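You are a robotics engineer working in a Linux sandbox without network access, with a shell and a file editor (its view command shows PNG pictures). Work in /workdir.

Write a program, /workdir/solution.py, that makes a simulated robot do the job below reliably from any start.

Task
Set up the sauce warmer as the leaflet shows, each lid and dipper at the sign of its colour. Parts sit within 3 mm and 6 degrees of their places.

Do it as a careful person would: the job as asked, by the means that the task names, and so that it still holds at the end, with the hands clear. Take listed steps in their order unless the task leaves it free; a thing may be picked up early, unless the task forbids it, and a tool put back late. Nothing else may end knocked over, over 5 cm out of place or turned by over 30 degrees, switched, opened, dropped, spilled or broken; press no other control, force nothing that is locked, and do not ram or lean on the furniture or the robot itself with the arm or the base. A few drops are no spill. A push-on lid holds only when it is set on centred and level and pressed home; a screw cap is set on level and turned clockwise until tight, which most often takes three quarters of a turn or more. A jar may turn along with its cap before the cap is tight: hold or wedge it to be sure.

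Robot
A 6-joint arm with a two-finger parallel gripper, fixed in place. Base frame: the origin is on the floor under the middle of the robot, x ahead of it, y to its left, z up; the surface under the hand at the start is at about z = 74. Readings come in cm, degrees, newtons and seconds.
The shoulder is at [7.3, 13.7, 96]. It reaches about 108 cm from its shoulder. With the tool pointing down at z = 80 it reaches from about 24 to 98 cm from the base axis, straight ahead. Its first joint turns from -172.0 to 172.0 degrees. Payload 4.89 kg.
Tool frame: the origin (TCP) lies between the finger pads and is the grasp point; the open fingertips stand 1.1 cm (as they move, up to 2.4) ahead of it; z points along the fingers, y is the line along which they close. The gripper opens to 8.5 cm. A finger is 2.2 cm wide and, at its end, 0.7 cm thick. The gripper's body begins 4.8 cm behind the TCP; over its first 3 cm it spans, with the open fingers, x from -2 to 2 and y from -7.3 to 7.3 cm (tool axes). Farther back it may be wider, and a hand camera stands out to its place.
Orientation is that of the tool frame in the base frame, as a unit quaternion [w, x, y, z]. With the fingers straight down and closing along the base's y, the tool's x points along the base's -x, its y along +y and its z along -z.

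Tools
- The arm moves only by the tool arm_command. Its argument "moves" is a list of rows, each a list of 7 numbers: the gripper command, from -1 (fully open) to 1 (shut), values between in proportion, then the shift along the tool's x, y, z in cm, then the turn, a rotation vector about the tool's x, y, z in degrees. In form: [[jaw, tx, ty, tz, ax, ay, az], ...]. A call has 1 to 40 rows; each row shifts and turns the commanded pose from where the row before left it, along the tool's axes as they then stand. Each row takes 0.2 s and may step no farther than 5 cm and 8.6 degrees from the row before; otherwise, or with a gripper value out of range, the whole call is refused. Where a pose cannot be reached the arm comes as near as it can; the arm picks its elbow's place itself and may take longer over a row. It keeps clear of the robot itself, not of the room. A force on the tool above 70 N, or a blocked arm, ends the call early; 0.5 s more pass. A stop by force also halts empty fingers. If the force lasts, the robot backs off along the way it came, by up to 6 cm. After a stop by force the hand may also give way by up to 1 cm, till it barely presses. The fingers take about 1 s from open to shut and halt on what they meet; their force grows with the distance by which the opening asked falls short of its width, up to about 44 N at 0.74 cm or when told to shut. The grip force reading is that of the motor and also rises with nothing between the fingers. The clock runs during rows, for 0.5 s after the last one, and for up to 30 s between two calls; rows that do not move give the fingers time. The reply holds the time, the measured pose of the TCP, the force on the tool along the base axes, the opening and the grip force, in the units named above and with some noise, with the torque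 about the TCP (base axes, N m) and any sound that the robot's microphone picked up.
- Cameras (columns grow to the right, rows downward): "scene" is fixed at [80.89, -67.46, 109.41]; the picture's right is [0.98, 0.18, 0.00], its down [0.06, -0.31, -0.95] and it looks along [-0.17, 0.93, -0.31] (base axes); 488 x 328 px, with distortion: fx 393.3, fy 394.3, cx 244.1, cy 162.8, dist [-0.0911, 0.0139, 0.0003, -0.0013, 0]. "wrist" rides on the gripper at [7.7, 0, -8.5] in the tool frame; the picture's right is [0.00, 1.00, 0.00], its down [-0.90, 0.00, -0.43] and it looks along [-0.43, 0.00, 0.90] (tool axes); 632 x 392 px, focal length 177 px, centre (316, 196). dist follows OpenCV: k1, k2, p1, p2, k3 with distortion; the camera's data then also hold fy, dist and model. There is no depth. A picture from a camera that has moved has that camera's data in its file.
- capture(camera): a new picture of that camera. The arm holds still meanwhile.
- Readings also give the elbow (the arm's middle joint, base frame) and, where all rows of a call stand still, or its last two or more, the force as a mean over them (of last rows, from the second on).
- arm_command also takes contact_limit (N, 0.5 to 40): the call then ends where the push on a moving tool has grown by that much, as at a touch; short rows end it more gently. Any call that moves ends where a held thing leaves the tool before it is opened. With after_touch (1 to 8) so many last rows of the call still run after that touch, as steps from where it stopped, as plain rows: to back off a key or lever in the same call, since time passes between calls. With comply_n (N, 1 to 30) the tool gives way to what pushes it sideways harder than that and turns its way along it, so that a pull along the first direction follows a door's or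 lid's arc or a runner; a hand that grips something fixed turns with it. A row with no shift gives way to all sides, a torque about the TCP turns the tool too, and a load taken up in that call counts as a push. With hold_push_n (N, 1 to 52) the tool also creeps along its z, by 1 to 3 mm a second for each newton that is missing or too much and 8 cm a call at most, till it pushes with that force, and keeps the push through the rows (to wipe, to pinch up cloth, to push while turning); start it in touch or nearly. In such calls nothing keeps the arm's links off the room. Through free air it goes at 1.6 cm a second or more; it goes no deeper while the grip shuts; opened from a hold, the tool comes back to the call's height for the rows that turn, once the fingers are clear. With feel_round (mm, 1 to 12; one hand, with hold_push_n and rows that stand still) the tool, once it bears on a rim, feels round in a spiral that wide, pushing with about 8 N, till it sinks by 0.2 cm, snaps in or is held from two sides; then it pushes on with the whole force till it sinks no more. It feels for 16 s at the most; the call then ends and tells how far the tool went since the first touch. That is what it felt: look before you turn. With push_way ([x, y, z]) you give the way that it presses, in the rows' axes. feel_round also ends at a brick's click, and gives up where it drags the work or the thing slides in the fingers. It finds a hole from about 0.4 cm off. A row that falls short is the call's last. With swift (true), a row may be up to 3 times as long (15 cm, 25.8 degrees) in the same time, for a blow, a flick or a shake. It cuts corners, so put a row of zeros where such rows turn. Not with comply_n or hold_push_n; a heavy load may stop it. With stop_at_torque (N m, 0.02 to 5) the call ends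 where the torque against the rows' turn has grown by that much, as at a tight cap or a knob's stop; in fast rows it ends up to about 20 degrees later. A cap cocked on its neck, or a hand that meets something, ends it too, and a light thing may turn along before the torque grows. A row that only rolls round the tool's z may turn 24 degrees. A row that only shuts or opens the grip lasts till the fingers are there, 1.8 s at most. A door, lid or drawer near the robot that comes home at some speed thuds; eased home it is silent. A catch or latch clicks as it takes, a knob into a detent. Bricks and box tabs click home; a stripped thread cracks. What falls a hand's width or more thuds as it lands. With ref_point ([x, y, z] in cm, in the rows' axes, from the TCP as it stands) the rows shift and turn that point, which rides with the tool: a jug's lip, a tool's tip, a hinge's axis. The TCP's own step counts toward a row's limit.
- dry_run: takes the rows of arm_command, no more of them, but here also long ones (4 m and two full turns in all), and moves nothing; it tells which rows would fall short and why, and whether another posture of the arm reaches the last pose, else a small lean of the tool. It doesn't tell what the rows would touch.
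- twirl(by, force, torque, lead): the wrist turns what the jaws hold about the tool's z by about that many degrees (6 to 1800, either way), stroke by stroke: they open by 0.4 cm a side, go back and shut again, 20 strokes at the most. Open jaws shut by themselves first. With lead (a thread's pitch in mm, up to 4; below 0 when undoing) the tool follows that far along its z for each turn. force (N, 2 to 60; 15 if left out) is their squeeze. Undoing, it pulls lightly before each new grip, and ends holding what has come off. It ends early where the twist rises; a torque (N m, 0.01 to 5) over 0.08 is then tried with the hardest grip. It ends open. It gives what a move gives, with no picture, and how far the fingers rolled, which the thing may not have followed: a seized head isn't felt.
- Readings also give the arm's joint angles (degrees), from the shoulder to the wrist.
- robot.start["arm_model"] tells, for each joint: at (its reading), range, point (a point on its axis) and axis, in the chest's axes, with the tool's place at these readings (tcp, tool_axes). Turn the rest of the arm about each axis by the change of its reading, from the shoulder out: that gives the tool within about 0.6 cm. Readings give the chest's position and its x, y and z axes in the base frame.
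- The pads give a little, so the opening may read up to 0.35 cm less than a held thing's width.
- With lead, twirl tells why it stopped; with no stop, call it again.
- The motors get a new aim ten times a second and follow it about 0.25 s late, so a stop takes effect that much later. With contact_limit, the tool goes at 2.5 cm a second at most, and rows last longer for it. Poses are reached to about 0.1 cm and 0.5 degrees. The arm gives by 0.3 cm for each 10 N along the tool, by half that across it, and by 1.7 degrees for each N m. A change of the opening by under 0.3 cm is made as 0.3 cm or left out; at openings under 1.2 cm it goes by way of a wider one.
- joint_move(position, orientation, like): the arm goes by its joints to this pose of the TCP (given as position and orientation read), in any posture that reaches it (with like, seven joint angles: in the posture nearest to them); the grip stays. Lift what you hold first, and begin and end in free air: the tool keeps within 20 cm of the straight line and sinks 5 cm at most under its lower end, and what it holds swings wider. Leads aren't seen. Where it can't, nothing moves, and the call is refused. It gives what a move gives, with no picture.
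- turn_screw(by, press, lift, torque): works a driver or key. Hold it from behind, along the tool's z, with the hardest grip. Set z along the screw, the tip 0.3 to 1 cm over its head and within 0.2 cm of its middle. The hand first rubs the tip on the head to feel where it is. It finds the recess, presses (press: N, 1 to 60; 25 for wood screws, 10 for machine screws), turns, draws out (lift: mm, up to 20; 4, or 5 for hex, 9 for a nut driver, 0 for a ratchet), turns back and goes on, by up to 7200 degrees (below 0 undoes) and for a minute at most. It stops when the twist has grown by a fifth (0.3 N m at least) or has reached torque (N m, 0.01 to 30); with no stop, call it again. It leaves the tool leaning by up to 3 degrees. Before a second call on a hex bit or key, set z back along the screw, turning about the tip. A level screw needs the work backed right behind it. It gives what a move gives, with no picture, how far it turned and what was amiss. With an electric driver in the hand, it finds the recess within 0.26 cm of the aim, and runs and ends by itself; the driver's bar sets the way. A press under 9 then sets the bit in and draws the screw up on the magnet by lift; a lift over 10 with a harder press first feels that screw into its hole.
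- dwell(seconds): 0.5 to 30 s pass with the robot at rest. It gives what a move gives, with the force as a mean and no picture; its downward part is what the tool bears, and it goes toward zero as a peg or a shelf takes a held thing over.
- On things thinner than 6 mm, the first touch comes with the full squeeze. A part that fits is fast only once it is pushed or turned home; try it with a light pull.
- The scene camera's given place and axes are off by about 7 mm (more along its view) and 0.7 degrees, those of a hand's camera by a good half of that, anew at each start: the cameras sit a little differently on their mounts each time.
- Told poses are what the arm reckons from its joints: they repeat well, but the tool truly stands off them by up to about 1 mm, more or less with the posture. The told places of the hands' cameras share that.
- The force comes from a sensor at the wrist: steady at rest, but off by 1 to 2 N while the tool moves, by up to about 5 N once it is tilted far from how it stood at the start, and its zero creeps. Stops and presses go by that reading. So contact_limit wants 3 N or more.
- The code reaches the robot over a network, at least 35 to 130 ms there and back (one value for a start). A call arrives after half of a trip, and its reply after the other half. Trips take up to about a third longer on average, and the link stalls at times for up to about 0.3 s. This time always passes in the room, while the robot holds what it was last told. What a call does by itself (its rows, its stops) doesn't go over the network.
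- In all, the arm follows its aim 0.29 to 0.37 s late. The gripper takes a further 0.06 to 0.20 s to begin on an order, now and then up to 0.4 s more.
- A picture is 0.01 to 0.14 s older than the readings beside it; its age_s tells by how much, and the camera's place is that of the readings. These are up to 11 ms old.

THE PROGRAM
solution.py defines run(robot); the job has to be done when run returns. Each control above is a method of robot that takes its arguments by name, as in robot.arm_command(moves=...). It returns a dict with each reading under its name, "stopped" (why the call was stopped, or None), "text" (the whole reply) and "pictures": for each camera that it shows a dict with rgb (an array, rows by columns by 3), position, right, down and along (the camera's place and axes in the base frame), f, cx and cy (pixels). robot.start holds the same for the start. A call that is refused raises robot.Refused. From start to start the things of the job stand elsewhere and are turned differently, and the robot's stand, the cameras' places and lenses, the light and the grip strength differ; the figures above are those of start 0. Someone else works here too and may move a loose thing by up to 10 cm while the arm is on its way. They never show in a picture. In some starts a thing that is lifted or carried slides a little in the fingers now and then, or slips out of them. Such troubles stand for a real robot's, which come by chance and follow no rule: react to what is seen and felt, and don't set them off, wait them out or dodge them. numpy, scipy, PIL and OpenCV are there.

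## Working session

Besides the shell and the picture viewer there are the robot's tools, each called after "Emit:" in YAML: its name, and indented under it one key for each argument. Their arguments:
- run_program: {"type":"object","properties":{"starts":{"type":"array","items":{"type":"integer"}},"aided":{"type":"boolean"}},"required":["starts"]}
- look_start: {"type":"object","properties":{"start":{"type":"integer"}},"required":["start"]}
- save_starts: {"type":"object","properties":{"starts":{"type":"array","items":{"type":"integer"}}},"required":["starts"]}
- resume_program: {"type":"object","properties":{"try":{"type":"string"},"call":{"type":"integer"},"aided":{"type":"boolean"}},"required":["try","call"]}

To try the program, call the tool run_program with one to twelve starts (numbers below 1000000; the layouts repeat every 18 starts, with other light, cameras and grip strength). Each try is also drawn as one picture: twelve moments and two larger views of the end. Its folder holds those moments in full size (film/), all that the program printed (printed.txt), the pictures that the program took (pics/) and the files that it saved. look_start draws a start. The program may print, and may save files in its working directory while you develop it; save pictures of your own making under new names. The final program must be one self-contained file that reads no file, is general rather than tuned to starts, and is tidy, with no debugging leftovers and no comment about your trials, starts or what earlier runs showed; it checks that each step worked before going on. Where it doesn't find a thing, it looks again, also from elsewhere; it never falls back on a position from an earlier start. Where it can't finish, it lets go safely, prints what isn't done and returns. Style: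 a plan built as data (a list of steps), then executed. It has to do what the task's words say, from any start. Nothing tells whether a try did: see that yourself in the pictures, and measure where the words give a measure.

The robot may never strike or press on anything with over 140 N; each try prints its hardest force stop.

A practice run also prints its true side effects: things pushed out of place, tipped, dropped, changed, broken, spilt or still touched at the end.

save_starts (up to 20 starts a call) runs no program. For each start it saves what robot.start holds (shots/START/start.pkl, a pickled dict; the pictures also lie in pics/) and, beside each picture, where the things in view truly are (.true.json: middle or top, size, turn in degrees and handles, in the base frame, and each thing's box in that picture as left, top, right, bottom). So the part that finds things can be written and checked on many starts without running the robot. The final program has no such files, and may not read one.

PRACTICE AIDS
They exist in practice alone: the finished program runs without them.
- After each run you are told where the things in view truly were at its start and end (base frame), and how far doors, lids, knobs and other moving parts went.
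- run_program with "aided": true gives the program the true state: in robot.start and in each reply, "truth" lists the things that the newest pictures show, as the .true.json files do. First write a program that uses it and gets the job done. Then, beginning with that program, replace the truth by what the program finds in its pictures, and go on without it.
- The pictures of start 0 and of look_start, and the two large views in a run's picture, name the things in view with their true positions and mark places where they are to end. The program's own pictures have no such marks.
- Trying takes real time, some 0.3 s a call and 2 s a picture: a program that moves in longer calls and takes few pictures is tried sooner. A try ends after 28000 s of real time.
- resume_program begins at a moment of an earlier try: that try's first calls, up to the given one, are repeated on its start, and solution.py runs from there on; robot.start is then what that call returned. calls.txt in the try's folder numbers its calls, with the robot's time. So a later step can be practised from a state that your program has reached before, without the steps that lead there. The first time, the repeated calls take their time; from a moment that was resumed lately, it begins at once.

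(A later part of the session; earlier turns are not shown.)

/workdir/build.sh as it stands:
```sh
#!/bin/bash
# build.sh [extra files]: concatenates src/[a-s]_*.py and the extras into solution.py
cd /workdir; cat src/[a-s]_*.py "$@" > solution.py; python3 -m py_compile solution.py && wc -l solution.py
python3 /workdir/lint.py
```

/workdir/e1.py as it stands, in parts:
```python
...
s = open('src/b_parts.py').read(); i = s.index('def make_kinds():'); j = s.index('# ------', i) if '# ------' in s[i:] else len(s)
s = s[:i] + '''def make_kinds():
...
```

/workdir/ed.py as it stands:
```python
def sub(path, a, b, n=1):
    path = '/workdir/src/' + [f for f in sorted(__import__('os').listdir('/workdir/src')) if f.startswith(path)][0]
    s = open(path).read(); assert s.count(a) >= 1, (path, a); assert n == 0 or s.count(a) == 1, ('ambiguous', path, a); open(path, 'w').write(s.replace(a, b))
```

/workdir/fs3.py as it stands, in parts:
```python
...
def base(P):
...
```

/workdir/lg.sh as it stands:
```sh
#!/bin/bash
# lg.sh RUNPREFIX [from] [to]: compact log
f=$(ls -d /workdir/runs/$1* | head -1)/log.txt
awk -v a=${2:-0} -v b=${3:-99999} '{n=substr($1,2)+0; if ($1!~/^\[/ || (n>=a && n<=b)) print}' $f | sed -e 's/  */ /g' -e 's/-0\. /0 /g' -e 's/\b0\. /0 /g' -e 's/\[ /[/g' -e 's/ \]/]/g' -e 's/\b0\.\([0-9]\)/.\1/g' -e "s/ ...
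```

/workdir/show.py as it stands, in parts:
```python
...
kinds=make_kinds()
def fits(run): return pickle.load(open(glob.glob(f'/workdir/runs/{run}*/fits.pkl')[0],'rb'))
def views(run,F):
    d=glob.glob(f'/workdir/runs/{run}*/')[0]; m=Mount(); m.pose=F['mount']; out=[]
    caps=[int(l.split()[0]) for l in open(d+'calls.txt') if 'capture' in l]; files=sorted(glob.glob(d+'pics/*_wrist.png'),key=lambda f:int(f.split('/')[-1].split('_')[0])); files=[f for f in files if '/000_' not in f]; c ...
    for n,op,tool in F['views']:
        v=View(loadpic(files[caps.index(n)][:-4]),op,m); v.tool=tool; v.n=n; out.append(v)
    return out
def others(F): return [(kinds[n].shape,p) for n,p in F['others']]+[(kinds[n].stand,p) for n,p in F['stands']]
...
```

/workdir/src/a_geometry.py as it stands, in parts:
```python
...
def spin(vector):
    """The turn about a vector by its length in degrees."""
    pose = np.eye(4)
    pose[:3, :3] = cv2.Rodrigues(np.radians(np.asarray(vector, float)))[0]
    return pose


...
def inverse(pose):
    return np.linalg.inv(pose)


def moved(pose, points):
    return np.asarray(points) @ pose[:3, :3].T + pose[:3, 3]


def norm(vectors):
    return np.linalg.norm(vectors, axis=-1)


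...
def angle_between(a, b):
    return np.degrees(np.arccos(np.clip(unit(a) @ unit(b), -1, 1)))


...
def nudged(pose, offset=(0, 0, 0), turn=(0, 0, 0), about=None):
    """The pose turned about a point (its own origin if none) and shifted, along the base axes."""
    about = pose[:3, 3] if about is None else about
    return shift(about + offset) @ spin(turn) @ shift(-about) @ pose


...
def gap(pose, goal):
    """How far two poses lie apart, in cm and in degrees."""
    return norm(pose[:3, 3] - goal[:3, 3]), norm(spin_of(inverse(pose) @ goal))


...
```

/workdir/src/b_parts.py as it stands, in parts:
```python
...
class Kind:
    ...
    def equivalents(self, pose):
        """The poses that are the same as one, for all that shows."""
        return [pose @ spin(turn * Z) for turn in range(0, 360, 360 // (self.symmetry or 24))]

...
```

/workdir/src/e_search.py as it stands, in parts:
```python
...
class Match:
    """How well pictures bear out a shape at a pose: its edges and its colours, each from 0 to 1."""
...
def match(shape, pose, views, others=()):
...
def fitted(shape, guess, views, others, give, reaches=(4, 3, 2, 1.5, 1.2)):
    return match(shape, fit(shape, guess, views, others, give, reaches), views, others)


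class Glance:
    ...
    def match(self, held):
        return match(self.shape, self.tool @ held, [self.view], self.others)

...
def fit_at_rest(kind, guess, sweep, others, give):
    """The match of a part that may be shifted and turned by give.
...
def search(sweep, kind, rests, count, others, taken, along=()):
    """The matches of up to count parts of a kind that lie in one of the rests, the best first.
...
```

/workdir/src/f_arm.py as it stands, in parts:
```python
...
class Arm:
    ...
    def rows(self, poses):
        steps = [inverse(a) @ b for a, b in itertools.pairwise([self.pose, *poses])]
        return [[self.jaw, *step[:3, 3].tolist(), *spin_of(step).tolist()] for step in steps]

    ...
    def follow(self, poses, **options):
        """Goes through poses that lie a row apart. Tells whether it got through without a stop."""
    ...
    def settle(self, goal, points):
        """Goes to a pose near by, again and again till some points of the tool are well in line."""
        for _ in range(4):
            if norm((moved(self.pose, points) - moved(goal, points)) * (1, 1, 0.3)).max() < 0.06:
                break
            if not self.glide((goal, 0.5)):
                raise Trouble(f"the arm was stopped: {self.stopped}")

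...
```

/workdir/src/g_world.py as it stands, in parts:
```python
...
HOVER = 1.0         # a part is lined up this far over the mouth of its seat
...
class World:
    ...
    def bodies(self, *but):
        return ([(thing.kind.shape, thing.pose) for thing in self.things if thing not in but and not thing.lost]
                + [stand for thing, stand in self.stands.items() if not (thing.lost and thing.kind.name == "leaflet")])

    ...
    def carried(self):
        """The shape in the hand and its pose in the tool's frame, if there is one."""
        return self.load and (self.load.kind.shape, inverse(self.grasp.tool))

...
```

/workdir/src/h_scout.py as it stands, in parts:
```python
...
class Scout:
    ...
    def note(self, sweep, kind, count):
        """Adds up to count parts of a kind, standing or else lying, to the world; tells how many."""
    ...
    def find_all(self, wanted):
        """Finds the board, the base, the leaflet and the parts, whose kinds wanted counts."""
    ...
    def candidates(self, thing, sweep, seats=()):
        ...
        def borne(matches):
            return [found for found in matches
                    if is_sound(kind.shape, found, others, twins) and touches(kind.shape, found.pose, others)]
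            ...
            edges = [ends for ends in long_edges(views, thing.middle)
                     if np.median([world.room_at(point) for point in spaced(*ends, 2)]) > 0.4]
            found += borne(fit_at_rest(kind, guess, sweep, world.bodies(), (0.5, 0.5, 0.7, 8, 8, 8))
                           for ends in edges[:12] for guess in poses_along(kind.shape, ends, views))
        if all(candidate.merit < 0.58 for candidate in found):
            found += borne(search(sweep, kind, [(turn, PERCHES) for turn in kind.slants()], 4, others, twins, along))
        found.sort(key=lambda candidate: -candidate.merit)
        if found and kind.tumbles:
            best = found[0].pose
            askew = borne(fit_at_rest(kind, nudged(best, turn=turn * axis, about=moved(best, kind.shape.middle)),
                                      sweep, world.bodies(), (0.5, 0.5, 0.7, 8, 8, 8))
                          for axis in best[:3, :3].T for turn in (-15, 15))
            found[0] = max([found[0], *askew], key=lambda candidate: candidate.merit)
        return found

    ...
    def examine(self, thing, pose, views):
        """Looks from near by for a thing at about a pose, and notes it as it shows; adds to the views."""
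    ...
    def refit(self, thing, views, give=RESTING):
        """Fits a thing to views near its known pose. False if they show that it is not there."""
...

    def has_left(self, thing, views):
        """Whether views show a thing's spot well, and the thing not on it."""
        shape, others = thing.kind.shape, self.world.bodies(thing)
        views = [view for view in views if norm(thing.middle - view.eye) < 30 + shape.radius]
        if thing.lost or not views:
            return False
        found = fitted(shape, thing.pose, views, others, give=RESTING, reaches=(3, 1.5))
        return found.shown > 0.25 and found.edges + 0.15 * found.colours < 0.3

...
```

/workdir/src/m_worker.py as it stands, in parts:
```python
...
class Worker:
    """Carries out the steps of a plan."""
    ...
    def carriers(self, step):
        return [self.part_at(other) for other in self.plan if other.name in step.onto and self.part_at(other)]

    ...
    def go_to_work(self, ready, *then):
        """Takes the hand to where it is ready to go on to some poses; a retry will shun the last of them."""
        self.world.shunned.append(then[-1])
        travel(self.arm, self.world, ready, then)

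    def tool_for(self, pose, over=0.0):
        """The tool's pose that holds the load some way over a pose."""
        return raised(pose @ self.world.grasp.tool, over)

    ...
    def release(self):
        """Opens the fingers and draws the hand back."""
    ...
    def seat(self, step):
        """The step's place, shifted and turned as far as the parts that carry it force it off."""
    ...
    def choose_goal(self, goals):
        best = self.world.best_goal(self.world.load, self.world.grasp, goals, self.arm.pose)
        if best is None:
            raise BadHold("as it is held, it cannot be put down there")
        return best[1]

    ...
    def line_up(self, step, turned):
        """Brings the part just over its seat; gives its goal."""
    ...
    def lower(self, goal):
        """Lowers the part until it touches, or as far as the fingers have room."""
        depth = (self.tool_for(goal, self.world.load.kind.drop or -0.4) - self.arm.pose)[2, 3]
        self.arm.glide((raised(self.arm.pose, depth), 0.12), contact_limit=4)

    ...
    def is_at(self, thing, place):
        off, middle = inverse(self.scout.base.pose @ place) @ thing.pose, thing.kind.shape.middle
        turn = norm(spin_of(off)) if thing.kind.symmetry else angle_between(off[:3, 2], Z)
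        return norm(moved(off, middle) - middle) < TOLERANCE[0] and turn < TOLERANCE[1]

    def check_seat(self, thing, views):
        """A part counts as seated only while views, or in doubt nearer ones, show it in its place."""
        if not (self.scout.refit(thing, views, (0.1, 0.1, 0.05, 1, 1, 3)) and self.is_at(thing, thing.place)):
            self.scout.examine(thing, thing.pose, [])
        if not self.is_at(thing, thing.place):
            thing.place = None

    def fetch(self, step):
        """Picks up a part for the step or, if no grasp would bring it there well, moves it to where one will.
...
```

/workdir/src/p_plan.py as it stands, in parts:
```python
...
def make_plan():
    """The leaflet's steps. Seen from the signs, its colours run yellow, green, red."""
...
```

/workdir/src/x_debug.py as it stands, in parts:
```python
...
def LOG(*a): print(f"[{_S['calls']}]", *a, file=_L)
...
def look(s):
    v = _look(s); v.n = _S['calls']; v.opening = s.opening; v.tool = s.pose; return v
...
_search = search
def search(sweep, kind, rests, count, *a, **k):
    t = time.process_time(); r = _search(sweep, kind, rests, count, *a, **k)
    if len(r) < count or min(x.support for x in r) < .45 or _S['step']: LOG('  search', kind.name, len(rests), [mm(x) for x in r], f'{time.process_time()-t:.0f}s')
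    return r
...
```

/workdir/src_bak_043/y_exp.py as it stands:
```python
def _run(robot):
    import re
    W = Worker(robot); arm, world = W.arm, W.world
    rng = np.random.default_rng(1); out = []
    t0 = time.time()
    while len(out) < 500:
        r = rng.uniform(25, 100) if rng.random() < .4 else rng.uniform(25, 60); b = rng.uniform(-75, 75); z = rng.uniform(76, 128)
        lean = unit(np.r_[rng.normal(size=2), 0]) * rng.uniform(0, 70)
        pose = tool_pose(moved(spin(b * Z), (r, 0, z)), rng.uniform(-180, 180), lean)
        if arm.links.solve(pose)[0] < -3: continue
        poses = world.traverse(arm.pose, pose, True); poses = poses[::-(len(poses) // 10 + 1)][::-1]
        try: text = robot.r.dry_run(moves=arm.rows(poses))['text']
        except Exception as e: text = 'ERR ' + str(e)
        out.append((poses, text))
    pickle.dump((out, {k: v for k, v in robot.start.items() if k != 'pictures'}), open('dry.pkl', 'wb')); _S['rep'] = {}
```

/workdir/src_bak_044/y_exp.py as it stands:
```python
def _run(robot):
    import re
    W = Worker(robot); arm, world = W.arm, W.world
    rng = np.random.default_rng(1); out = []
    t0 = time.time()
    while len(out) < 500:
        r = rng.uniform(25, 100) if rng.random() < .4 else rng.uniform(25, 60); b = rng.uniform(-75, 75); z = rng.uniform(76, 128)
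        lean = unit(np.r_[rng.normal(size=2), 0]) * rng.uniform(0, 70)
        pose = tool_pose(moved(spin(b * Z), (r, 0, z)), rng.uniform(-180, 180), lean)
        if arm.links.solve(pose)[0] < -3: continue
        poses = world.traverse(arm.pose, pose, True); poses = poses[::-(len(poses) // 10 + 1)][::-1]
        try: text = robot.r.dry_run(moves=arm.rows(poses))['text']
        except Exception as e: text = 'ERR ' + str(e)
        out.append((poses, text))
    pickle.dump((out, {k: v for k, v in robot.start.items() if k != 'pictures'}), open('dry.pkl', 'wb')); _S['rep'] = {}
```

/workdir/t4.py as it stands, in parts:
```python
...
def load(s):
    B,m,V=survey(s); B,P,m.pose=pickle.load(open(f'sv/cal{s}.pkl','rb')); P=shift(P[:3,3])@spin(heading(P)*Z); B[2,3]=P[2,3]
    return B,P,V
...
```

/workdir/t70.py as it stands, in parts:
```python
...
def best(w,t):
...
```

```bash
cd /workdir; W=200 ./lg.sh 054_start48 323 381; sed -n 345,363p runs/054_start48/calls.txt | cut -c1-160
```

```text
[323] SITS pot True [.21 .06 -.01] [-1. -.5 0] | true [-.06 -.03 -.22] tilt 0 inbase [9.04 -.93 8.]
[323] yellow lid: pick at [38.8 0 1.5] tilt 0 cost .7 w2.2 lean 0/0 clr 1.4/.8 hid .2
[331] hold w2.18 e0.55 c1.0 s0.4 [-.06 -.01 0] [0 -.7 0] | true [-.04 .01 -.18] tilt 0
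[334] hold w2.18 e0.46 c1.0 s0.4 [0 0 0.] [0 0 -0.] | true [-.09 -.05 -.19] tilt 1
[334] refit pot True e0.32 c1.0 s0.1 [0 0 0.] [0 0 -0.]
[336] hold w2.18 e0.55 c1.0 s0.4 [0 0 0.] [0 0 0.] | true [-.05 -.07 -.19] tilt 1
[336] refit pot True e0.41 c1.0 s0.1 [.04 .06 0] [-.1 .1 0]
[338] home True [-.01 -.02 .04] stopped
[341] SITS yellow lid True [.12 -.08 .05] [.2 -.5 0] | true [-.01 -.03 -.24] tilt 2 inbase [-9.07 -1.15 11.7]
[341] green lid: pick at [41.8 11.1 1.4] tilt 0 cost .6 w2.2 lean 0/0 clr 1.3/.9 hid .2
[349] hold w2.18 e0.68 c1.0 s0.4 [-.02 -.03 0] [.6 -.6 0] | true [-.09 .04 -.02] tilt 0
[352] hold w2.18 e0.53 c1.0 s0.4 [0 0 0.] [0 0 -0.] | true [-.06 -.09 -.04] tilt 1
[352] refit pot True e0.40 c1.0 s0.1 [.05 .03 0] [-.1 .1 0]
[354] hold w2.18 e0.61 c1.0 s0.4 [0 0 0.] [0 0 0.] | true [-.1 -.11 -.04] tilt 1
[359] home True [-.1 -.01 -.13] stopped
[362] SITS green lid True [-.08 .01 .04] [.1 -.3 0] | true [-.04 0 -.23] tilt 2 inbase [-.22 -1.06 11.7]
[362] red lid: pick at [40. -14.3 1.5] tilt 0 cost .7 w2.2 lean 0/0 clr 1.4/.8 hid .2
[370] hold w2.21 e0.56 c1.0 s0.4 [-.03 -.01 0] [.3 -.4 0] | true [-.02 0 -.22] tilt 1
[373] hold w2.21 e0.64 c1.0 s0.4 [0 0 0.] [0 0 -0.] | true [-.06 -.01 -.13] tilt 1
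[373] refit pot True e0.60 c1.0 s0.1 [.13 -.06 0] [.1 .2 0]
[375] hold w2.21 e0.50 c1.0 s0.4 [0 0 0.] [0 0 0.] | true [-.05 -.11 -.15] tilt 1
[377] home True [0 0 -.13] stopped
[380] SITS red lid True [.12 .03 .01] [0 -.5 0] | true [.03 -.09 -.3] tilt 0 inbase [9.11 -1.05 11.6]
[380] yellow dipper: pick at [25.7 14.6 6.9] tilt 0 cost .5 w1.2 lean 0/0 clr 3.0/3.0 hid .0
345 678.7 s capture
346 683.7 s arm_command
347 685.2 s arm_command
348 688.3 s arm_command
349 688.4 s capture
350 689.1 s dry_run
351 693.6 s arm_command
352 693.6 s capture
353 696.0 s arm_command
354 696.0 s capture
355 697.5 s arm_command
356 698.6 s arm_command
357 699.8 s arm_command
358 700.9 s arm_command
359 704.1 s arm_command
360 705.4 s arm_command
361 708.1 s arm_command
362 708.2 s capture
363 709.8 s arm_command
```

```bash
cd /workdir; cat > t85.py <<'E'
# true seating errors at the last check of each part, over runs
import re,glob,sys,collections,numpy as np
N={'candle':(-1,2.9),'pot':(-1,8.0),'lid':(-1,11.6),'dipper':(6.55,8.8),'sign':(-7.84,4.0)}
R=collections.defaultdict(list)
for d in sorted(glob.glob('runs/0*_start*/')):
    if int(d[5:8])<int(sys.argv[1]): continue
    try: L=open(d+'log.txt').read().split('\n')
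    except: continue
    last={}
    for l in L:
        m=re.search(r'SITS (.*?) True.*tilt (\S+) inbase \[(.*?)\]',l)
        if m:
            p=np.array(m[3].split(),float); k=m[1].split()[-1]; i=round(p[0]/9)
            if k in N: last[k,i]=(p-(9*i,*N[k]),float(m[2]))
    for (k,i),(e,t) in last.items():
        rel=e-last['pot',i][0] if k=='lid' and ('pot',i) in last else e
        R[k].append((np.linalg.norm(e),np.linalg.norm(rel),t,d[5:-1],i,e.round(2)))
for k,v in R.items():
    a=np.array([x[:3] for x in v]); print(k,len(v),'median',np.median(a,0).round(2),'90%',np.percentile(a,90,0).round(2))
    for x in sorted(v,key=lambda x:-max(x[0],x[1]))[:6]: print('    ',round(x[0],2),round(x[1],2),*x[2:])
E
python3 t85.py 35
```

```text
candle 111 median [0.07 0.07 0.  ] 90% [0.13 0.13 0.  ]
     0.16 0.16 0.0 040_start3 -1 [-0.05  0.15  0.  ]
     0.15 0.15 0.0 054_start44 1 [-0.03  0.15  0.  ]
     0.15 0.15 0.0 040_start8 -1 [0.15 0.02 0.  ]
     0.15 0.15 0.0 035_start24 -1 [ 0.09 -0.12  0.  ]
     0.14 0.14 0.0 035_start32 1 [-0.06  0.13  0.  ]
     0.14 0.14 0.0 054_start50 1 [-0.06  0.13  0.  ]
pot 92 median [0.11 0.11 0.  ] 90% [0.19 0.19 0.  ]
     0.28 0.28 0.0 038_start23 0 [-0.2 -0.2  0. ]
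     0.25 0.25 0.0 043_start15 1 [-0.24  0.06  0.  ]
     0.25 0.25 0.0 052_start41 1 [-0.22  0.11  0.  ]
     0.23 0.23 0.0 037_start27 0 [0.07 0.22 0.  ]
     0.22 0.22 0.0 035_start32 -1 [-0.07  0.21  0.  ]
     0.22 0.22 0.0 038_start23 1 [-0.08 -0.2   0.  ]
lid 90 median [0.1 0.1 0. ] 90% [0.19 0.14 0.  ]
     0.16 0.31 2.0 052_start39 1 [ 0.12 -0.03  0.1 ]
     0.14 0.31 0.0 038_start23 1 [-0.08  0.11  0.  ]
     0.26 0.31 2.0 054_start48 0 [-0.23 -0.06  0.1 ]
     0.23 0.3 2.0 037_start35 0 [-0.06  0.2   0.1 ]
     0.28 0.09 0.0 037_start20 1 [0.19 0.2  0.  ]
     0.25 0.0 0.0 052_start41 1 [-0.22  0.11  0.  ]
dipper 93 median [0.1 0.1 0. ] 90% [0.16 0.16 0.  ]
     0.18 0.18 0.0 043_start15 1 [0.12 0.14 0.  ]
     0.18 0.18 0.0 052_start40 1 [0.15 0.1  0.  ]
     0.18 0.18 0.0 037_start20 -1 [-0.1   0.15  0.  ]
     0.18 0.18 0.0 052_start38 -1 [0.12 0.13 0.  ]
     0.17 0.17 0.0 052_start36 -1 [-0.17  0.04  0.  ]
     0.17 0.17 0.0 038_start23 0 [-0.01  0.17  0.  ]
sign 89 median [0.08 0.08 0.  ] 90% [0.13 0.13 0.  ]
     0.63 0.63 15.0 043_start15 1 [0.18 0.04 0.6 ]
     0.17 0.17 0.0 054_start48 1 [-0.17 -0.04  0.  ]
     0.17 0.17 0.0 038_start23 -1 [-0.03  0.17  0.  ]
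     0.16 0.16 0.0 038_start33 -1 [-0.16  0.04  0.  ]
     0.14 0.14 0.0 037_start35 1 [-0.13  0.06  0.  ]
     0.13 0.13 0.0 052_start36 -1 [-0.12  0.06  0.  ]
```

```bash
cd /workdir; cat src/y_exp.py | head -50; ./lg.sh 054_start51 | grep "lid: pick\|SITS pot"; ls runs/054_start51 | grep state | tr '\n' ' '; ./lg.sh 043_start15 | grep "SITS red sign" | cut -c1-170
```

```text
def _run(robot):
    W = Worker(robot, make_plan()); arm, world = W.arm, W.world
    W.scout.find_all({})
    t = [t for t in world.things if t.kind.name == 'plate'][0]
    goal = world.board @ shift(-2, -10, 0)
    T = world.transfer(t, t.pose, [raised(g, 3) for g in t.kind.equivalents(goal)], arm.pose)
    W.pick(T); W.set_down(T.goal); dump(W)
    def F(tag):
        r = robot.arm_command(moves=arm.rows([arm.pose] * 3)); arm.note(r)
        LOG(tag, 'w', arm.opening, 'F', arm.force, 'T', np.array(r['wrist_torque']) @ P[:3, :3], arm.stopped)
    best = None
    for g in t.kind.grasps:
        if g.makeshift:
            for P in t.kind.equivalents(t.pose):
                y = moved(inverse(world.board), (P @ g.tool)[:3, 3])[1]
                side = np.sign(g.tool[0, 3])
                arc = [nudged(P @ g.tool, turn=-a * side * P[:3, 1], about=moved(P, (-side * 15.23, 0, 0))) for a in (0, 30, 60)]
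                room = min(arm.links.solve(p)[0] for p in arc) + 10 * world.pick_clearance(t, g, P) + world.hand_clearance([way_in(P, g)[0]], 2.4, world.obstacles())
                LOG(y, room)
                if (best is None or room > best[0]): best = room, g, P, side
    _, g, P, side = best
    arm.set_opening(g.opening)
    far, beside, tool = way_in(P, g); travel(arm, world, far)
    arm.glide((raised(tool, .4), .3), contact_limit=8); arm.glide((raised(tool, -.8), .1), contact_limit=3)
    arm.set_opening(g.width - SQUEEZE); F('gripped'); T0 = arm.pose.copy(); LOG((inverse(P) @ T0)[:3, 3])
    world.things.remove(t); world.load, world.grasp = t, dataclasses.replace(g, tool=inverse(P) @ T0)
    def at(a): return nudged(T0, turn=-a * side * P[:3, 1], about=moved(P, (-side * 15.23, 0, 0)))
    def arc(a, b): return arm.follow([at(x) for x in np.linspace(a, b, int(abs(b - a) / 2.5) + 2)[1:]] + [at(b)])
    for a, b in itertools.pairwise((0, 5, 12, 25, 40, 55)):
        ok = arc(a, b); F(f'tilt {b} {ok}')
        if not ok: return
    W.check_hold()
    for h in (.5, 1, 2, 4):
        ok = arm.glide((raised(at(55), h), .3)); F(f'lift {h} {ok}')
        if not ok: return
    W.check_hold()
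    up = arm.pose.copy(); bx = world.board[:3, 0]
    for k in range(2):
        ok = arm.follow([*line(up, nudged(up, 6 * Z - 10 * bx, 25 * Z), 4), *line(nudged(up, 6 * Z - 10 * bx, 25 * Z), up, 4), up]); F(f'shake {ok}')
        if not ok: return
        W.check_hold()
    for a in (45, 35, 25):
        ok = arm.glide((raised(at(a), 2.5), 1)); F(f'air tilt {a} {ok}')
        if not ok: return
        W.check_hold()
    arm.glide((at(25), .3)); arc(25, 0); F('down'); W.release()
[201] SITS pot True [-.09 .1 -.03] [.3 .6 0] | true [-.05 .04 -.27] tilt 0 inbase [-8.99 -1.11 8.]
[221] SITS pot True [-.06 .16 -.03] [.3 .6 0] | true [0 .08 -.27] tilt 0 inbase [-.02 -1.13 8.]
[240] SITS pot True [-.13 .05 -.03] [1. .5 0] | true [-.05 .14 -.27] tilt 0 inbase [8.97 -1.06 8.]
[240] yellow lid: pick at [38.8 0 1.5] tilt 0 cost .6 w2.2 lean 0/0 clr 1.3/.9 hid .2
[258] green lid: pick at [38.8 16.2 1.5] tilt 0 cost .6 w2.2 lean 0/0 clr 1.4/.9 hid .2
[276] red lid: pick at [38.8 -11.5 1.5] tilt 0 cost .7 w2.2 lean 0/0 clr 1.3/.8 hid .2
state116.pkl state143.pkl state162.pkl state184.pkl state201.pkl state221.pkl state240.pkl state258.pkl state276.pkl state293.pkl state314.pkl state337.pkl state358.pkl state381.pkl state400.pkl state59.pkl state77.pkl state99.pkl [1350] SITS red sign True [-.25 -.06 .19] [.3 0 -.4] | true [.38 -.18 .17] tilt 15 inbase [9.18 -7.8 4.6]
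```

```bash
cd /workdir; cp src/y_exp.py y_exp_plate.py; cat > src/y_exp.py <<'E'
def _run(robot):
    W = Worker(robot, make_plan()); arm, world = W.arm, W.world
    W.scout.find_all({})
    step = [s for s in W.plan if s.name == 'green lid'][0]; B = W.scout.base.pose[:3, :3]
    def F():
        r = robot.arm_command(moves=arm.rows([arm.pose] * 3)); arm.note(r); return (np.array(r['ft_force']) @ B).round(1)
    def tr(name, at):
        u = min([u for u in _S['truth'] if name in u['name']], key=lambda u: norm(u['centre'] - at)); return np.array(u['centre']), u['tilt']
    trials = [(0, o, a) for o, a in ((.15, 0), (.2, 180), (.25, 90), (.3, 270), (.35, 0), (.42, 180))]
    trials += [(m, o, a) for m in (1, 2, 3) for o, a in ((.28, 0), (.3, 270), (.35, 135), (0, 0))]
    for method, off, ang in trials:
        W.fetch(step); thing, kind = world.load, world.load.kind
        goal = W.choose_goal(kind.equivalents(W.seat(step))); turned = inverse(W.seat(step)) @ goal
        W.go_to_work(W.tool_for(goal, kind.entry + 2 * HOVER), W.tool_for(goal)); world.shunned.clear()
        goal = W.line_up(step, turned); pot = W.carriers(step)[0]
        goal[:2, 3] = (pot.pose[:3, 3] + B @ moved(spin(ang * Z), off * X))[:2]
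        arm.settle(W.tool_for(goal, 1), [0 * X]); f0 = F(); p0 = tr('pot', pot.middle)[0]
        def at(): return ((arm.pose @ world.carried[1])[:3, 3] - pot.pose[:3, 3] - 4.7 * Z) @ B
        W.lower(goal); L = f'TRY m{method} off {off} ang {ang}: down {at()} F {(F() - f0).round(1)}'
        way = (-Z @ arm.pose[:3, :3]).tolist(); T0 = arm.pose.copy()
        if method == 1: arm.follow([arm.pose] * 6, hold_push_n=6, comply_n=1.5, push_way=way)
        if method == 2: arm.follow([arm.pose] * 6, hold_push_n=14, push_way=way)
        if method == 3: arm.follow([arm.pose] * 3, hold_push_n=8, feel_round=1.5, push_way=way)
        if method: L += f' -> {at()} F {(F() - f0).round(1)} turn {gap(T0, arm.pose)[1]:.1f}'
        W.release(); v = arm.look(); W.scout.refit(W.scout.base, [v]); W.scout.refit(thing, [v], (.2, .2, .1, 3, 3, 3))
        (l, tilt), p = tr('green knob', thing.middle), tr('pot', pot.middle)[0]
        LOG(L, '| lid-pot', ((l - p) @ B).round(2), 'tilt', tilt, 'pot moved', ((p - p0) @ B).round(1), 'seen', ((thing.pose[:3, 3] - pot.pose[:3, 3] - 4.7 * Z) @ B).round(2), round(angle_between(thing.pose[:3, 2], Z), 1), 'pic', v.n)
E
echo runs/054_start51/state258.pkl > resume.txt; ./build.sh src/x_debug.py src/y_exp.py
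```

```text
2539 solution.py
long lines: []
```

Emit:
resume_program:
  try: "054_start51"
  call: 258
  aided: true

```text
start 51: the program ran to its end; ended at 1251 s after 430 calls; force stops 0; side effects: none; picture: runs/055_start51/film.png
truly, at the start (base frame, cm): warmer base middle [57.2, 21.7, 77.0], turned -44.0 degrees; warming candle middle [34.4, 14.5, 76.1], turned 137.0 degrees; sauce pot middle [13.0, 38.0, 77.6], turned -94.0 degrees; yellow knob lid middle [80.4, -10.0, 76.6], turned -44.0 degrees; yellow dipper middle [82.8, 6.5, 82.0], turned -44.0 degrees; yellow dhal sign middle [64.6, -12.1, 77.2], turned -44.0 degrees; warming candle middle [35.5, 23.2, 76.1], turned -147.0 degrees; sauce pot middle [20.1, 48.8, 77.3], turned 43.0 degrees; green knob lid middle [91.7, 1.6, 76.6], turned -134.0 degrees; green dipper middle [72.8, -3.8, 82.0], turned -44.0 degrees; green chutney sign middle [68.5, -8.2, 77.2], turned -44.0 degrees; warming candle middle [47.9, 6.6, 76.1], turned -51.0 degrees; sauce pot middle [30.1, 55.6, 77.6], turned 55.0 degrees; red knob lid middle [72.3, -18.3, 76.6], turned -44.0 degrees; red dipper middle [77.8, 1.4, 82.0], turned -44.0 degrees; red sambal sign middle [58.2, -5.8, 77.2], turned -44.0 degrees
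truly, at the end (base frame, cm): warmer base middle [57.2, 21.7, 77.0], turned -44.0 degrees; warming candle middle [56.5, 21.0, 77.9], turned 137.0 degrees; sauce pot middle [49.8, 27.1, 83.0], turned -125.0 degrees; yellow knob lid middle [49.9, 27.1, 86.6], turned -17.0 degrees; yellow dipper middle [82.8, 6.5, 82.0], turned -44.0 degrees; yellow dhal sign middle [64.6, -12.1, 77.2], turned -44.0 degrees; warming candle middle [62.9, 14.7, 77.9], turned -162.0 degrees; sauce pot middle [62.8, 14.6, 83.0], turned -21.0 degrees; green knob lid middle [56.4, 20.8, 86.6], turned -151.0 degrees; green dipper middle [72.8, -3.8, 82.0], turned -44.0 degrees; green chutney sign middle [68.5, -8.2, 77.2], turned -44.0 degrees; warming candle middle [50.1, 27.3, 77.9], turned -36.0 degrees; sauce pot middle [56.4, 20.8, 83.0], turned 25.0 degrees; red knob lid middle [72.3, -18.3, 76.6], turned -44.0 degrees; red dipper middle [77.8, 1.4, 82.0], turned -44.0 degrees; red sambal sign middle [58.2, -5.8, 77.2], turned -44.0 degrees
```

```bash
cd /workdir; W=230 ./lg.sh 055_start51 | grep "TRY\|CMD\|Trace\|Error"
```

```text
[285] TRY m0 off .15 ang 0: down [.11 0 -.1] F [.5 -.2 0] | lid-pot [0 0 3.6] tilt 0 pot moved [0 0 0.] seen [.08 .03 -.14] 1.4 pic 285
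[309] TRY m0 off .2 ang 180: down [-.13 -.03 -.03] F [.1 -.3 .3] | lid-pot [-.07 .07 3.6] tilt 0 pot moved [-.1 -.1 0] seen [-.08 -.02 -.12] 1.8 pic 309
[331] TRY m0 off .25 ang 90: down [-.02 .29 0] F [-.5 -.4 .3] | lid-pot [-.07 .07 3.6] tilt 0 pot moved [0 0 0.] seen [-.1 .15 -.11] 1.6 pic 331
[358] TRY m0 off .3 ang 270: down [.01 -.24 .08] F [.4 .1 1.] | lid-pot [-.07 -.21 3.7] tilt 2 pot moved [0 -.1 0] seen [-.02 -.28 .02] 2.2 pic 358
[380] TRY m0 off .35 ang 0: down [.35 -.03 -.03] F [.4 .7 .8] | lid-pot [.21 -.07 3.7] tilt 2 pot moved [0 0 0.] seen [.27 -.05 -.05] .7 pic 380
[400] TRY m0 off .42 ang 180: down [-.32 -.02 -.07] F [.5 .2 .7] | lid-pot [-.21 -.07 3.7] tilt 2 pot moved [0 0 0.] seen [-.42 .02 -.11] 3.2 pic 400
[428] TRY m1 off .28 ang 0: down [.34 -.03 -.18] F [-1.3 .1 1.] -> [.36 -.01 -.19] F [-1.2 -.7 5.8] turn .0 | lid-pot [.21 .07 3.7] tilt 2 pot moved [.1 0 0] seen [.28 -.04 -.15] 1.0 pic 428
[451] TRY m1 off .3 ang 270: down [-.03 -.26 -.07] F [0 0 1.] -> [-.01 -.23 -.12] F [.4 -.6 4.9] turn .1 | lid-pot [0 -.14 3.7] tilt 2 pot moved [0 0 0.] seen [-.01 -.25 -.09] 2.6 pic 451
[474] TRY m1 off .35 ang 135: down [-.22 .22 -.09] F [.3 .2 1.3] -> [-.19 .24 -.1] F [.4 -.3 5.7] turn .1 | lid-pot [-.14 .14 3.7] tilt 2 pot moved [-.1 .1 0] seen [-.34 .21 -.08] 3.6 pic 474
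[496] TRY m1 off 0 ang 0: down [.07 .04 -.25] F [0 -.5 1.5] -> [.08 .04 -.26] F [-.5 -1.4 5.7] turn .1 | lid-pot [0 0 3.6] tilt 0 pot moved [0 0 0.] seen [-.01 -.02 -.23] 2.3 pic 496
[518] TRY m2 off .28 ang 0: down [.32 -.01 -.07] F [0 .6 .3] -> [.39 .02 -.12] F [-.7 -1. 13.3] turn .3 | lid-pot [.21 -.07 3.7] tilt 2 pot moved [.1 .1 0] seen [.25 .04 -.07] 1.2 pic 518
[540] TRY m2 off .3 ang 270: down [.02 -.24 .03] F [.9 0 .8] -> [.03 -.18 -.21] F [.6 -.9 14.8] turn .1 | lid-pot [.07 -.21 3.7] tilt 2 pot moved [-.1 -.1 0] seen [-.02 -.24 -.11] 2.0 pic 540
[566] TRY m2 off .35 ang 135: down [-.24 .28 -.16] F [-.2 .5 1.3] -> [-.2 .27 -.23] F [-.3 -2.5 14.] turn .2 | lid-pot [-.14 .14 3.7] tilt 2 pot moved [0 0 0.] seen [-.37 .3 -.2] 3.8 pic 566
[588] TRY m2 off 0 ang 0: down [.03 0 -.26] F [-.3 -.2 1.6] -> [.03 .09 -.4] F [-.3 0 11.7] turn .3 | lid-pot [0 0 3.6] tilt 0 pot moved [0 0 0.] seen [.01 .09 -.26] 1.8 pic 588
[607] CMD {'hold_push_n': 8, 'feel_round': 1.5} None | ['the tool went since the first touch: [.0, -.04, -.51]']
[611] TRY m3 off .28 ang 0: down [.3 .03 -.1] F [-.1 -.1 1.3] -> [.31 .03 -.62] F [-.5 1.6 6.3] turn .5 | lid-pot [0 0 3.6] tilt 0 pot moved [.1 -.1 0] seen [.25 .15 -.55] 1.9 pic 611
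[635] CMD {'hold_push_n': 8, 'feel_round': 1.5} None | ['the tool went since the first touch: [.13, .03, -.38]']
[639] TRY m3 off .3 ang 270: down [-.08 -.24 -.08] F [0 .2 .7] -> [.04 -.13 -.57] F [-.8 .6 9.1] turn 1.5 | lid-pot [0 0 3.6] tilt 0 pot moved [0 -.1 0] seen [.14 -.01 -.5] 2.0 pic 639
[660] CMD {'hold_push_n': 8, 'feel_round': 1.5} None | ['the tool went since the first touch: [-.08, -.06, -.47]']
[664] TRY m3 off .35 ang 135: down [-.26 .22 -.04] F [-.5 .4 1.8] -> [-.27 .15 -.49] F [.9 -.1 9.7] turn 1.1 | lid-pot [0 0 3.6] tilt 0 pot moved [-.1 .1 0] seen [-.32 .12 -.46] 2.1 pic 664
[684] CMD {'hold_push_n': 8, 'feel_round': 1.5} None | ['the tool went since the first touch: [.01, .07, -.28]']
[688] TRY m3 off 0 ang 0: down [.01 .01 -.17] F [-.4 -.3 0] -> [-.03 .11 -.5] F [.1 -2.9 7.8] turn 1.4 | lid-pot [0 0 3.6] tilt 0 pot moved [.1 .1 0] seen [-.01 .28 -.47] 1.7 pic 688
```

```bash
cd /workdir; rm -f resume.txt; python3 - <<'E'
from ed import sub
sub('b_','entry=0.5, play=0.1, steady','entry=0.5, play=0.02, steady')
E
./lg.sh 043_start15 1325 1400 | grep -i "sign\|home" | cut -c1-150; cat t68.py | head -30
```

```text
[1331] search red sign 3 [] 0s
[1331] examine red sign True e0.57 c1.0 s1.5 [-.09 .02 .07] [0 0 1.3] | true [.33 -.21 .16] tilt 15
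[1331] found again red sign [8.7 -1.3 4.2] -> [8.8 -1.3 4.2] tilt 0
[1350] SITS green sign True [.05 .04 -.03] [.6 -.2 1.4] | true [-.01 -.1 -.22] tilt 0 inbase [-.01 -7.71 4.]
[1350] SITS red sign True [-.25 -.06 .19] [.3 0 -.4] | true [.38 -.18 .17] tilt 15 inbase [9.18 -7.8 4.6]
# t68.py RUN call tag : all views of a logged fit
from show import *
run,n,tag=sys.argv[1:4]; F=[F for F in fits(run) if F['views'][-1][0]==int(n) and F['tag']==tag and (len(sys.argv)<5 or sys.argv[4] in F['kind'])][-1]
grid([overlay(v,[(kinds[F['kind']].shape,F['pose'])],pad=22,size=(480,360)) for v in views(run,F)[-6:]],3)
```

```bash
cd /workdir; cat show.py | head -40; python3 t68.py 043_start15 1331 exam sign
```

```text
# show.py RUN idx...|tag=.. : overlays of the logged fits
from dev import *
kinds=make_kinds()
def fits(run): return pickle.load(open(glob.glob(f'/workdir/runs/{run}*/fits.pkl')[0],'rb'))
def views(run,F):
    d=glob.glob(f'/workdir/runs/{run}*/')[0]; m=Mount(); m.pose=F['mount']; out=[]
    caps=[int(l.split()[0]) for l in open(d+'calls.txt') if 'capture' in l]; files=sorted(glob.glob(d+'pics/*_wrist.png'),key=lambda f:int(f.split('/')[-1].split('_')[0])); files=[f for f in files if '/000_' not in f]; caps=caps[-len(files):]
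    for n,op,tool in F['views']:
        v=View(loadpic(files[caps.index(n)][:-4]),op,m); v.tool=tool; v.n=n; out.append(v)
    return out
def others(F): return [(kinds[n].shape,p) for n,p in F['others']]+[(kinds[n].stand,p) for n,p in F['stands']]
if __name__=='__main__':
    run=sys.argv[1]; A=fits(run); ims=[]
    for a in sys.argv[2:]:
        n,_,kind=a.partition(':')
        for F in [F for F in A if F['views'][-1][0]==int(n) and (kind in F['kind'])][:1]:
            v=views(run,F)[-1]; im=overlay(v,[(kinds[F['kind']].shape,F['pose'])],pad=25,size=(500,400)); cv2.putText(im,f"{n} {F['tag']} {F['kind']}",(3,14),0,.5,(0,255,255),1); ims.append(im)
    grid(ims,min(3,len(ims)))
```

View /workdir/v/a.png

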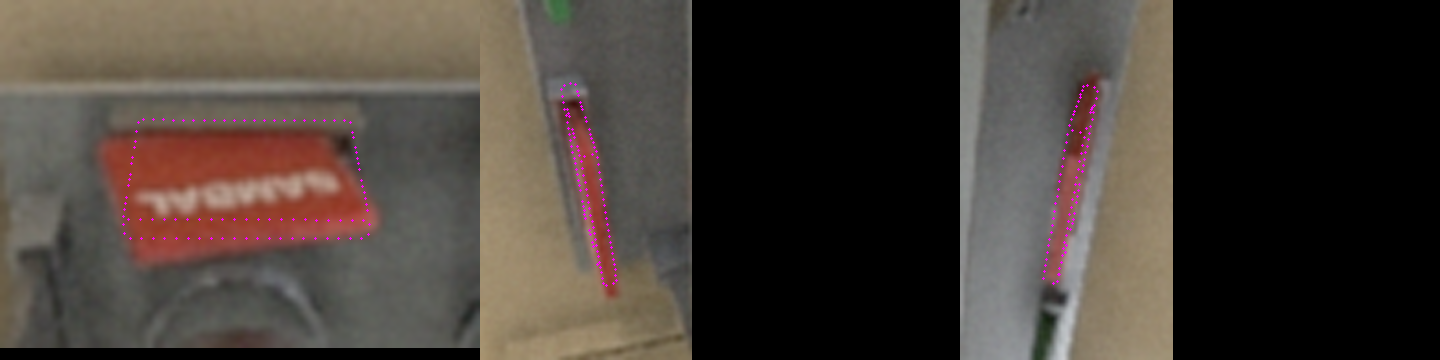

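```bash
cd /workdir; cat > t86.py <<'E'
# seat checks: support of the seated pose against that of the best askew one
from show import *
import re
R=collections.defaultdict(list)
for run in sys.argv[1:]:
    d=glob.glob(f'runs/{run}*/')[0]; calls={int(m[1]) for m in re.finditer(r'\[(\d+)\]\s+SITS',open(d+'log.txt').read())}
    for F in fits(run):
        if F['tag']=='refit' and F['place'] is not None and F['views'][-1][0] in calls and F['kind'].split()[-1] in ('sign','dipper','candle','panel','lid','pot'):
            if run.startswith('043') and 'sign' not in F['kind']: continue
            V=views(run,F); O=others(F); k=kinds[F['kind']]; m=match(k.shape,F['pose'],V,O); P=F['pose']
            alt=[fitted(k.shape,nudged(P,.3*Z,t*a,moved(P,k.shape.middle)),V,O,(.3,.3,.3,5,5,3)) for a in P[:3,:3].T[:2] for t in (-12,12)]
            alt=[a for a in alt if angle_between(a.pose[:3,2],Z)>5] or [Match(P,0,0,0)]; b=max(alt,key=lambda a:a.support)
            R[F['kind'].split()[-1],len(V)>1].append((round(m.support,2),round(b.support,2),round(m.shown,1),run[-7:],F['views'][-1][0]))
for k,v in sorted(R.items()):
    a=np.array([x[:2] for x in v]); print(k,len(v),'support min/10%/med',np.percentile(a[:,0],[0,10,50]).round(2),'closest',[tuple(map(str,x)) for x in sorted(v,key=lambda x:x[0]-x[1])[:2]])
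E
time python3 t86.py 043_start15 054_start44 054_start46 054_start47 054_start48 054_start49 054_start50 054_start51 054_start52 2>&1 | tr -d "'"
```

```text
(candle, False) 24 support min/10%/med [0.43 0.45 0.51] closest [(0.46, 0.53, 0.7, start50, 86), (0.45, 0.51, 0.7, start49, 89)]
(candle, True) 3 support min/10%/med [0.58 0.59 0.65] closest [(0.58, 0, 4.2, start48, 218), (0.65, 0, 4.2, start48, 218)]
(dipper, False) 23 support min/10%/med [0.46 0.5  0.6 ] closest [(0.51, 0.58, 0.3, start48, 397), (0.64, 0.68, 0.3, start46, 404)]
(dipper, True) 25 support min/10%/med [0.48 0.51 0.57] closest [(0.49, 0.28, 2.0, start48, 531), (0.56, 0.35, 2.5, start50, 376)]
(lid, False) 24 support min/10%/med [0.53 0.59 0.66] closest [(0.62, 0.54, 0.5, start51, 293), (0.54, 0.44, 0.5, start49, 272)]
(lid, True) 27 support min/10%/med [0.52 0.56 0.62] closest [(0.64, 0.49, 3.6, start47, 468), (0.52, 0, 3.4, start48, 531)]
(panel, False) 16 support min/10%/med [0.41 0.48 0.58] closest [(0.41, 0.46, 0.1, start51, 143), (0.43, 0.48, 0.1, start48, 126)]
(panel, True) 2 support min/10%/med [0.55 0.56 0.57] closest [(0.6, 0.37, 1.9, start48, 218), (0.55, 0.32, 2.0, start48, 218)]
(pot, False) 24 support min/10%/med [0.54 0.59 0.65] closest [(0.57, 0.47, 0.5, start48, 302), (0.54, 0.41, 0.5, start48, 283)]
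(sign, False) 25 support min/10%/med [0.5  0.55 0.64] closest [(0.54, 0.68, 0.4, start49, 386), (0.69, 0.77, 0.4, start52, 421)]
(sign, True) 27 support min/10%/med [0.49 0.61 0.69] closest [(0.49, 0.66, 1.2, start15, 1350), (0.6, 0.62, 1.7, start49, 449)]
real	2m35.575s
user	2m34.754s
sys	0m1.056s
```

```bash
cd /workdir; python3 - <<'E'
from ed import sub
sub('e_','''def search(sweep, kind, rests''','''def askew(shape, pose):
    """Poses turned either way about each axis of a shape, too far for a fit from its pose to get there."""
    return [nudged(pose, turn=turn * axis, about=moved(pose, shape.middle))
            for axis in pose[:3, :3].T for turn in (-15, 15)]


def search(sweep, kind, rests''')
sub('h_','''            best = found[0].pose
            askew = borne(fit_at_rest(kind, nudged(best, turn=turn * axis, about=moved(best, kind.shape.middle)),
                                      sweep, world.bodies(), (0.5, 0.5, 0.7, 8, 8, 8))
                          for axis in best[:3, :3].T for turn in (-15, 15))
            found[0] = max([found[0], *askew], key=lambda candidate: candidate.merit)
''','''            rivals = borne(fit_at_rest(kind, guess, sweep, world.bodies(), (0.5, 0.5, 0.7, 8, 8, 8))
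                           for guess in askew(kind.shape, found[0].pose))
            found[0] = max([found[0], *rivals], key=lambda candidate: candidate.merit)
''')
sub('h_','''    def has_left(self''','''    def looks_askew(self, thing, views):
        """Whether views bear out a thing clearly better when it leans than at its pose."""
        shape, others = thing.kind.shape, self.world.bodies(thing)
        rivals = [fitted(shape, guess, views, others, (0.3, 0.3, 0.4, 5, 5, 3)) for guess in askew(shape, thing.pose)[:4]]
        return max(rival.support for rival in rivals) > match(shape, thing.pose, views, others).support + 0.09

    def has_left(self''')
sub('m_','''        if not (self.scout.refit(thing, views, (0.1, 0.1, 0.05, 1, 1, 3)) and self.is_at(thing, thing.place)):
            self.scout.examine(thing, thing.pose, [])
''','''        there = self.scout.refit(thing, views, (0.1, 0.1, 0.05, 1, 1, 3)) and self.is_at(thing, thing.place)
        if not there or self.scout.looks_askew(thing, views):
            self.scout.examine(thing, thing.pose, [])
''')
E
./build.sh src/x_debug.py
cat > t87.py <<'E'
from show import *
import re
for run in sys.argv[1:]:
    d=glob.glob(f'runs/{run}*/')[0]; calls={int(m[1]) for m in re.finditer(r'\[(\d+)\]\s+SITS',open(d+'log.txt').read())}; L=[]
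    for F in fits(run):
        if F['tag']=='refit' and F['place'] is not None and F['views'][-1][0] in calls:
            if run.startswith('043') and 'sign' not in F['kind']: continue
            V=views(run,F); O=others(F); k=kinds[F['kind']]; m=match(k.shape,F['pose'],V,O); P=F['pose']
            b=max(fitted(k.shape,g,V,O,(.3,.3,.4,5,5,3)).support for g in askew(k.shape,P)[:4])
            if b>m.support+.05: L.append(f"{F['kind']} {F['views'][-1][0]} {len(V)}v {m.support:.2f}/{b:.2f}")
    print(run,L,flush=True)
E
(python3 t87.py 043_start15 054_start44 054_start46 054_start47 &  python3 t87.py 054_start48 054_start49 054_start50 054_start51; wait)
```

```text
2523 solution.py
long lines: [1976]
043_start15 ['red sign 1350 6v 0.49/0.62']
054_start44 []
054_start48 ['candle 68 1v 0.45/0.50', 'panel 126 1v 0.43/0.48', 'red lid 380 1v 0.64/0.73']
054_start46 ['yellow lid 352 1v 0.61/0.68']
054_start49 ['candle 89 1v 0.45/0.50', 'yellow lid 272 1v 0.54/0.62']
054_start47 ['green lid 304 1v 0.60/0.66']
054_start50 ['candle 86 1v 0.46/0.53', 'candle 103 1v 0.53/0.61']
054_start51 ['candle 77 1v 0.52/0.60', 'panel 143 1v 0.41/0.46', 'yellow lid 258 1v 0.53/0.69', 'green lid 276 1v 0.61/0.67']
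```

```bash
cd /workdir; python3 - <<'E'
from ed import sub
sub('h_','''        rivals = [fitted(shape, guess, views, others, (0.3, 0.3, 0.4, 5, 5, 3)) for guess in askew(shape, thing.pose)[:4]]
        return max(rival.support for rival in rivals) > match(shape, thing.pose, views, others).support + 0.09
''','''        rivals = [fitted(shape, guess, views, others, (0.3, 0.3, 0.4, 5, 5, 3))
                  for guess in askew(shape, thing.pose)[:4]]
        return max(rival.support for rival in rivals) > match(shape, thing.pose, views, others).support + 0.07
''')
sub('h_','''"""Whether views bear out a thing clearly better when it leans than at its pose."""''','''"""Whether views from several sides bear out a thing clearly better when it leans than at its pose."""''')
sub('m_','''        if not there or self.scout.looks_askew(thing, views):''','''        if not there or len(views) > 1 and self.scout.looks_askew(thing, views):''')
E
./build.sh; rm -rf src_bak_056; cp -r src src_bak_056; grep -n "open(\|pickle\|truth\|print(" solution.py
```

```text
2354 solution.py
long lines: []
2298:                print(f"{step.name}: {error}")
2351:        print("giving up:", error)
2354:    print("not done: " + ", ".join(undone) if undone else "the warmer is set up")
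```

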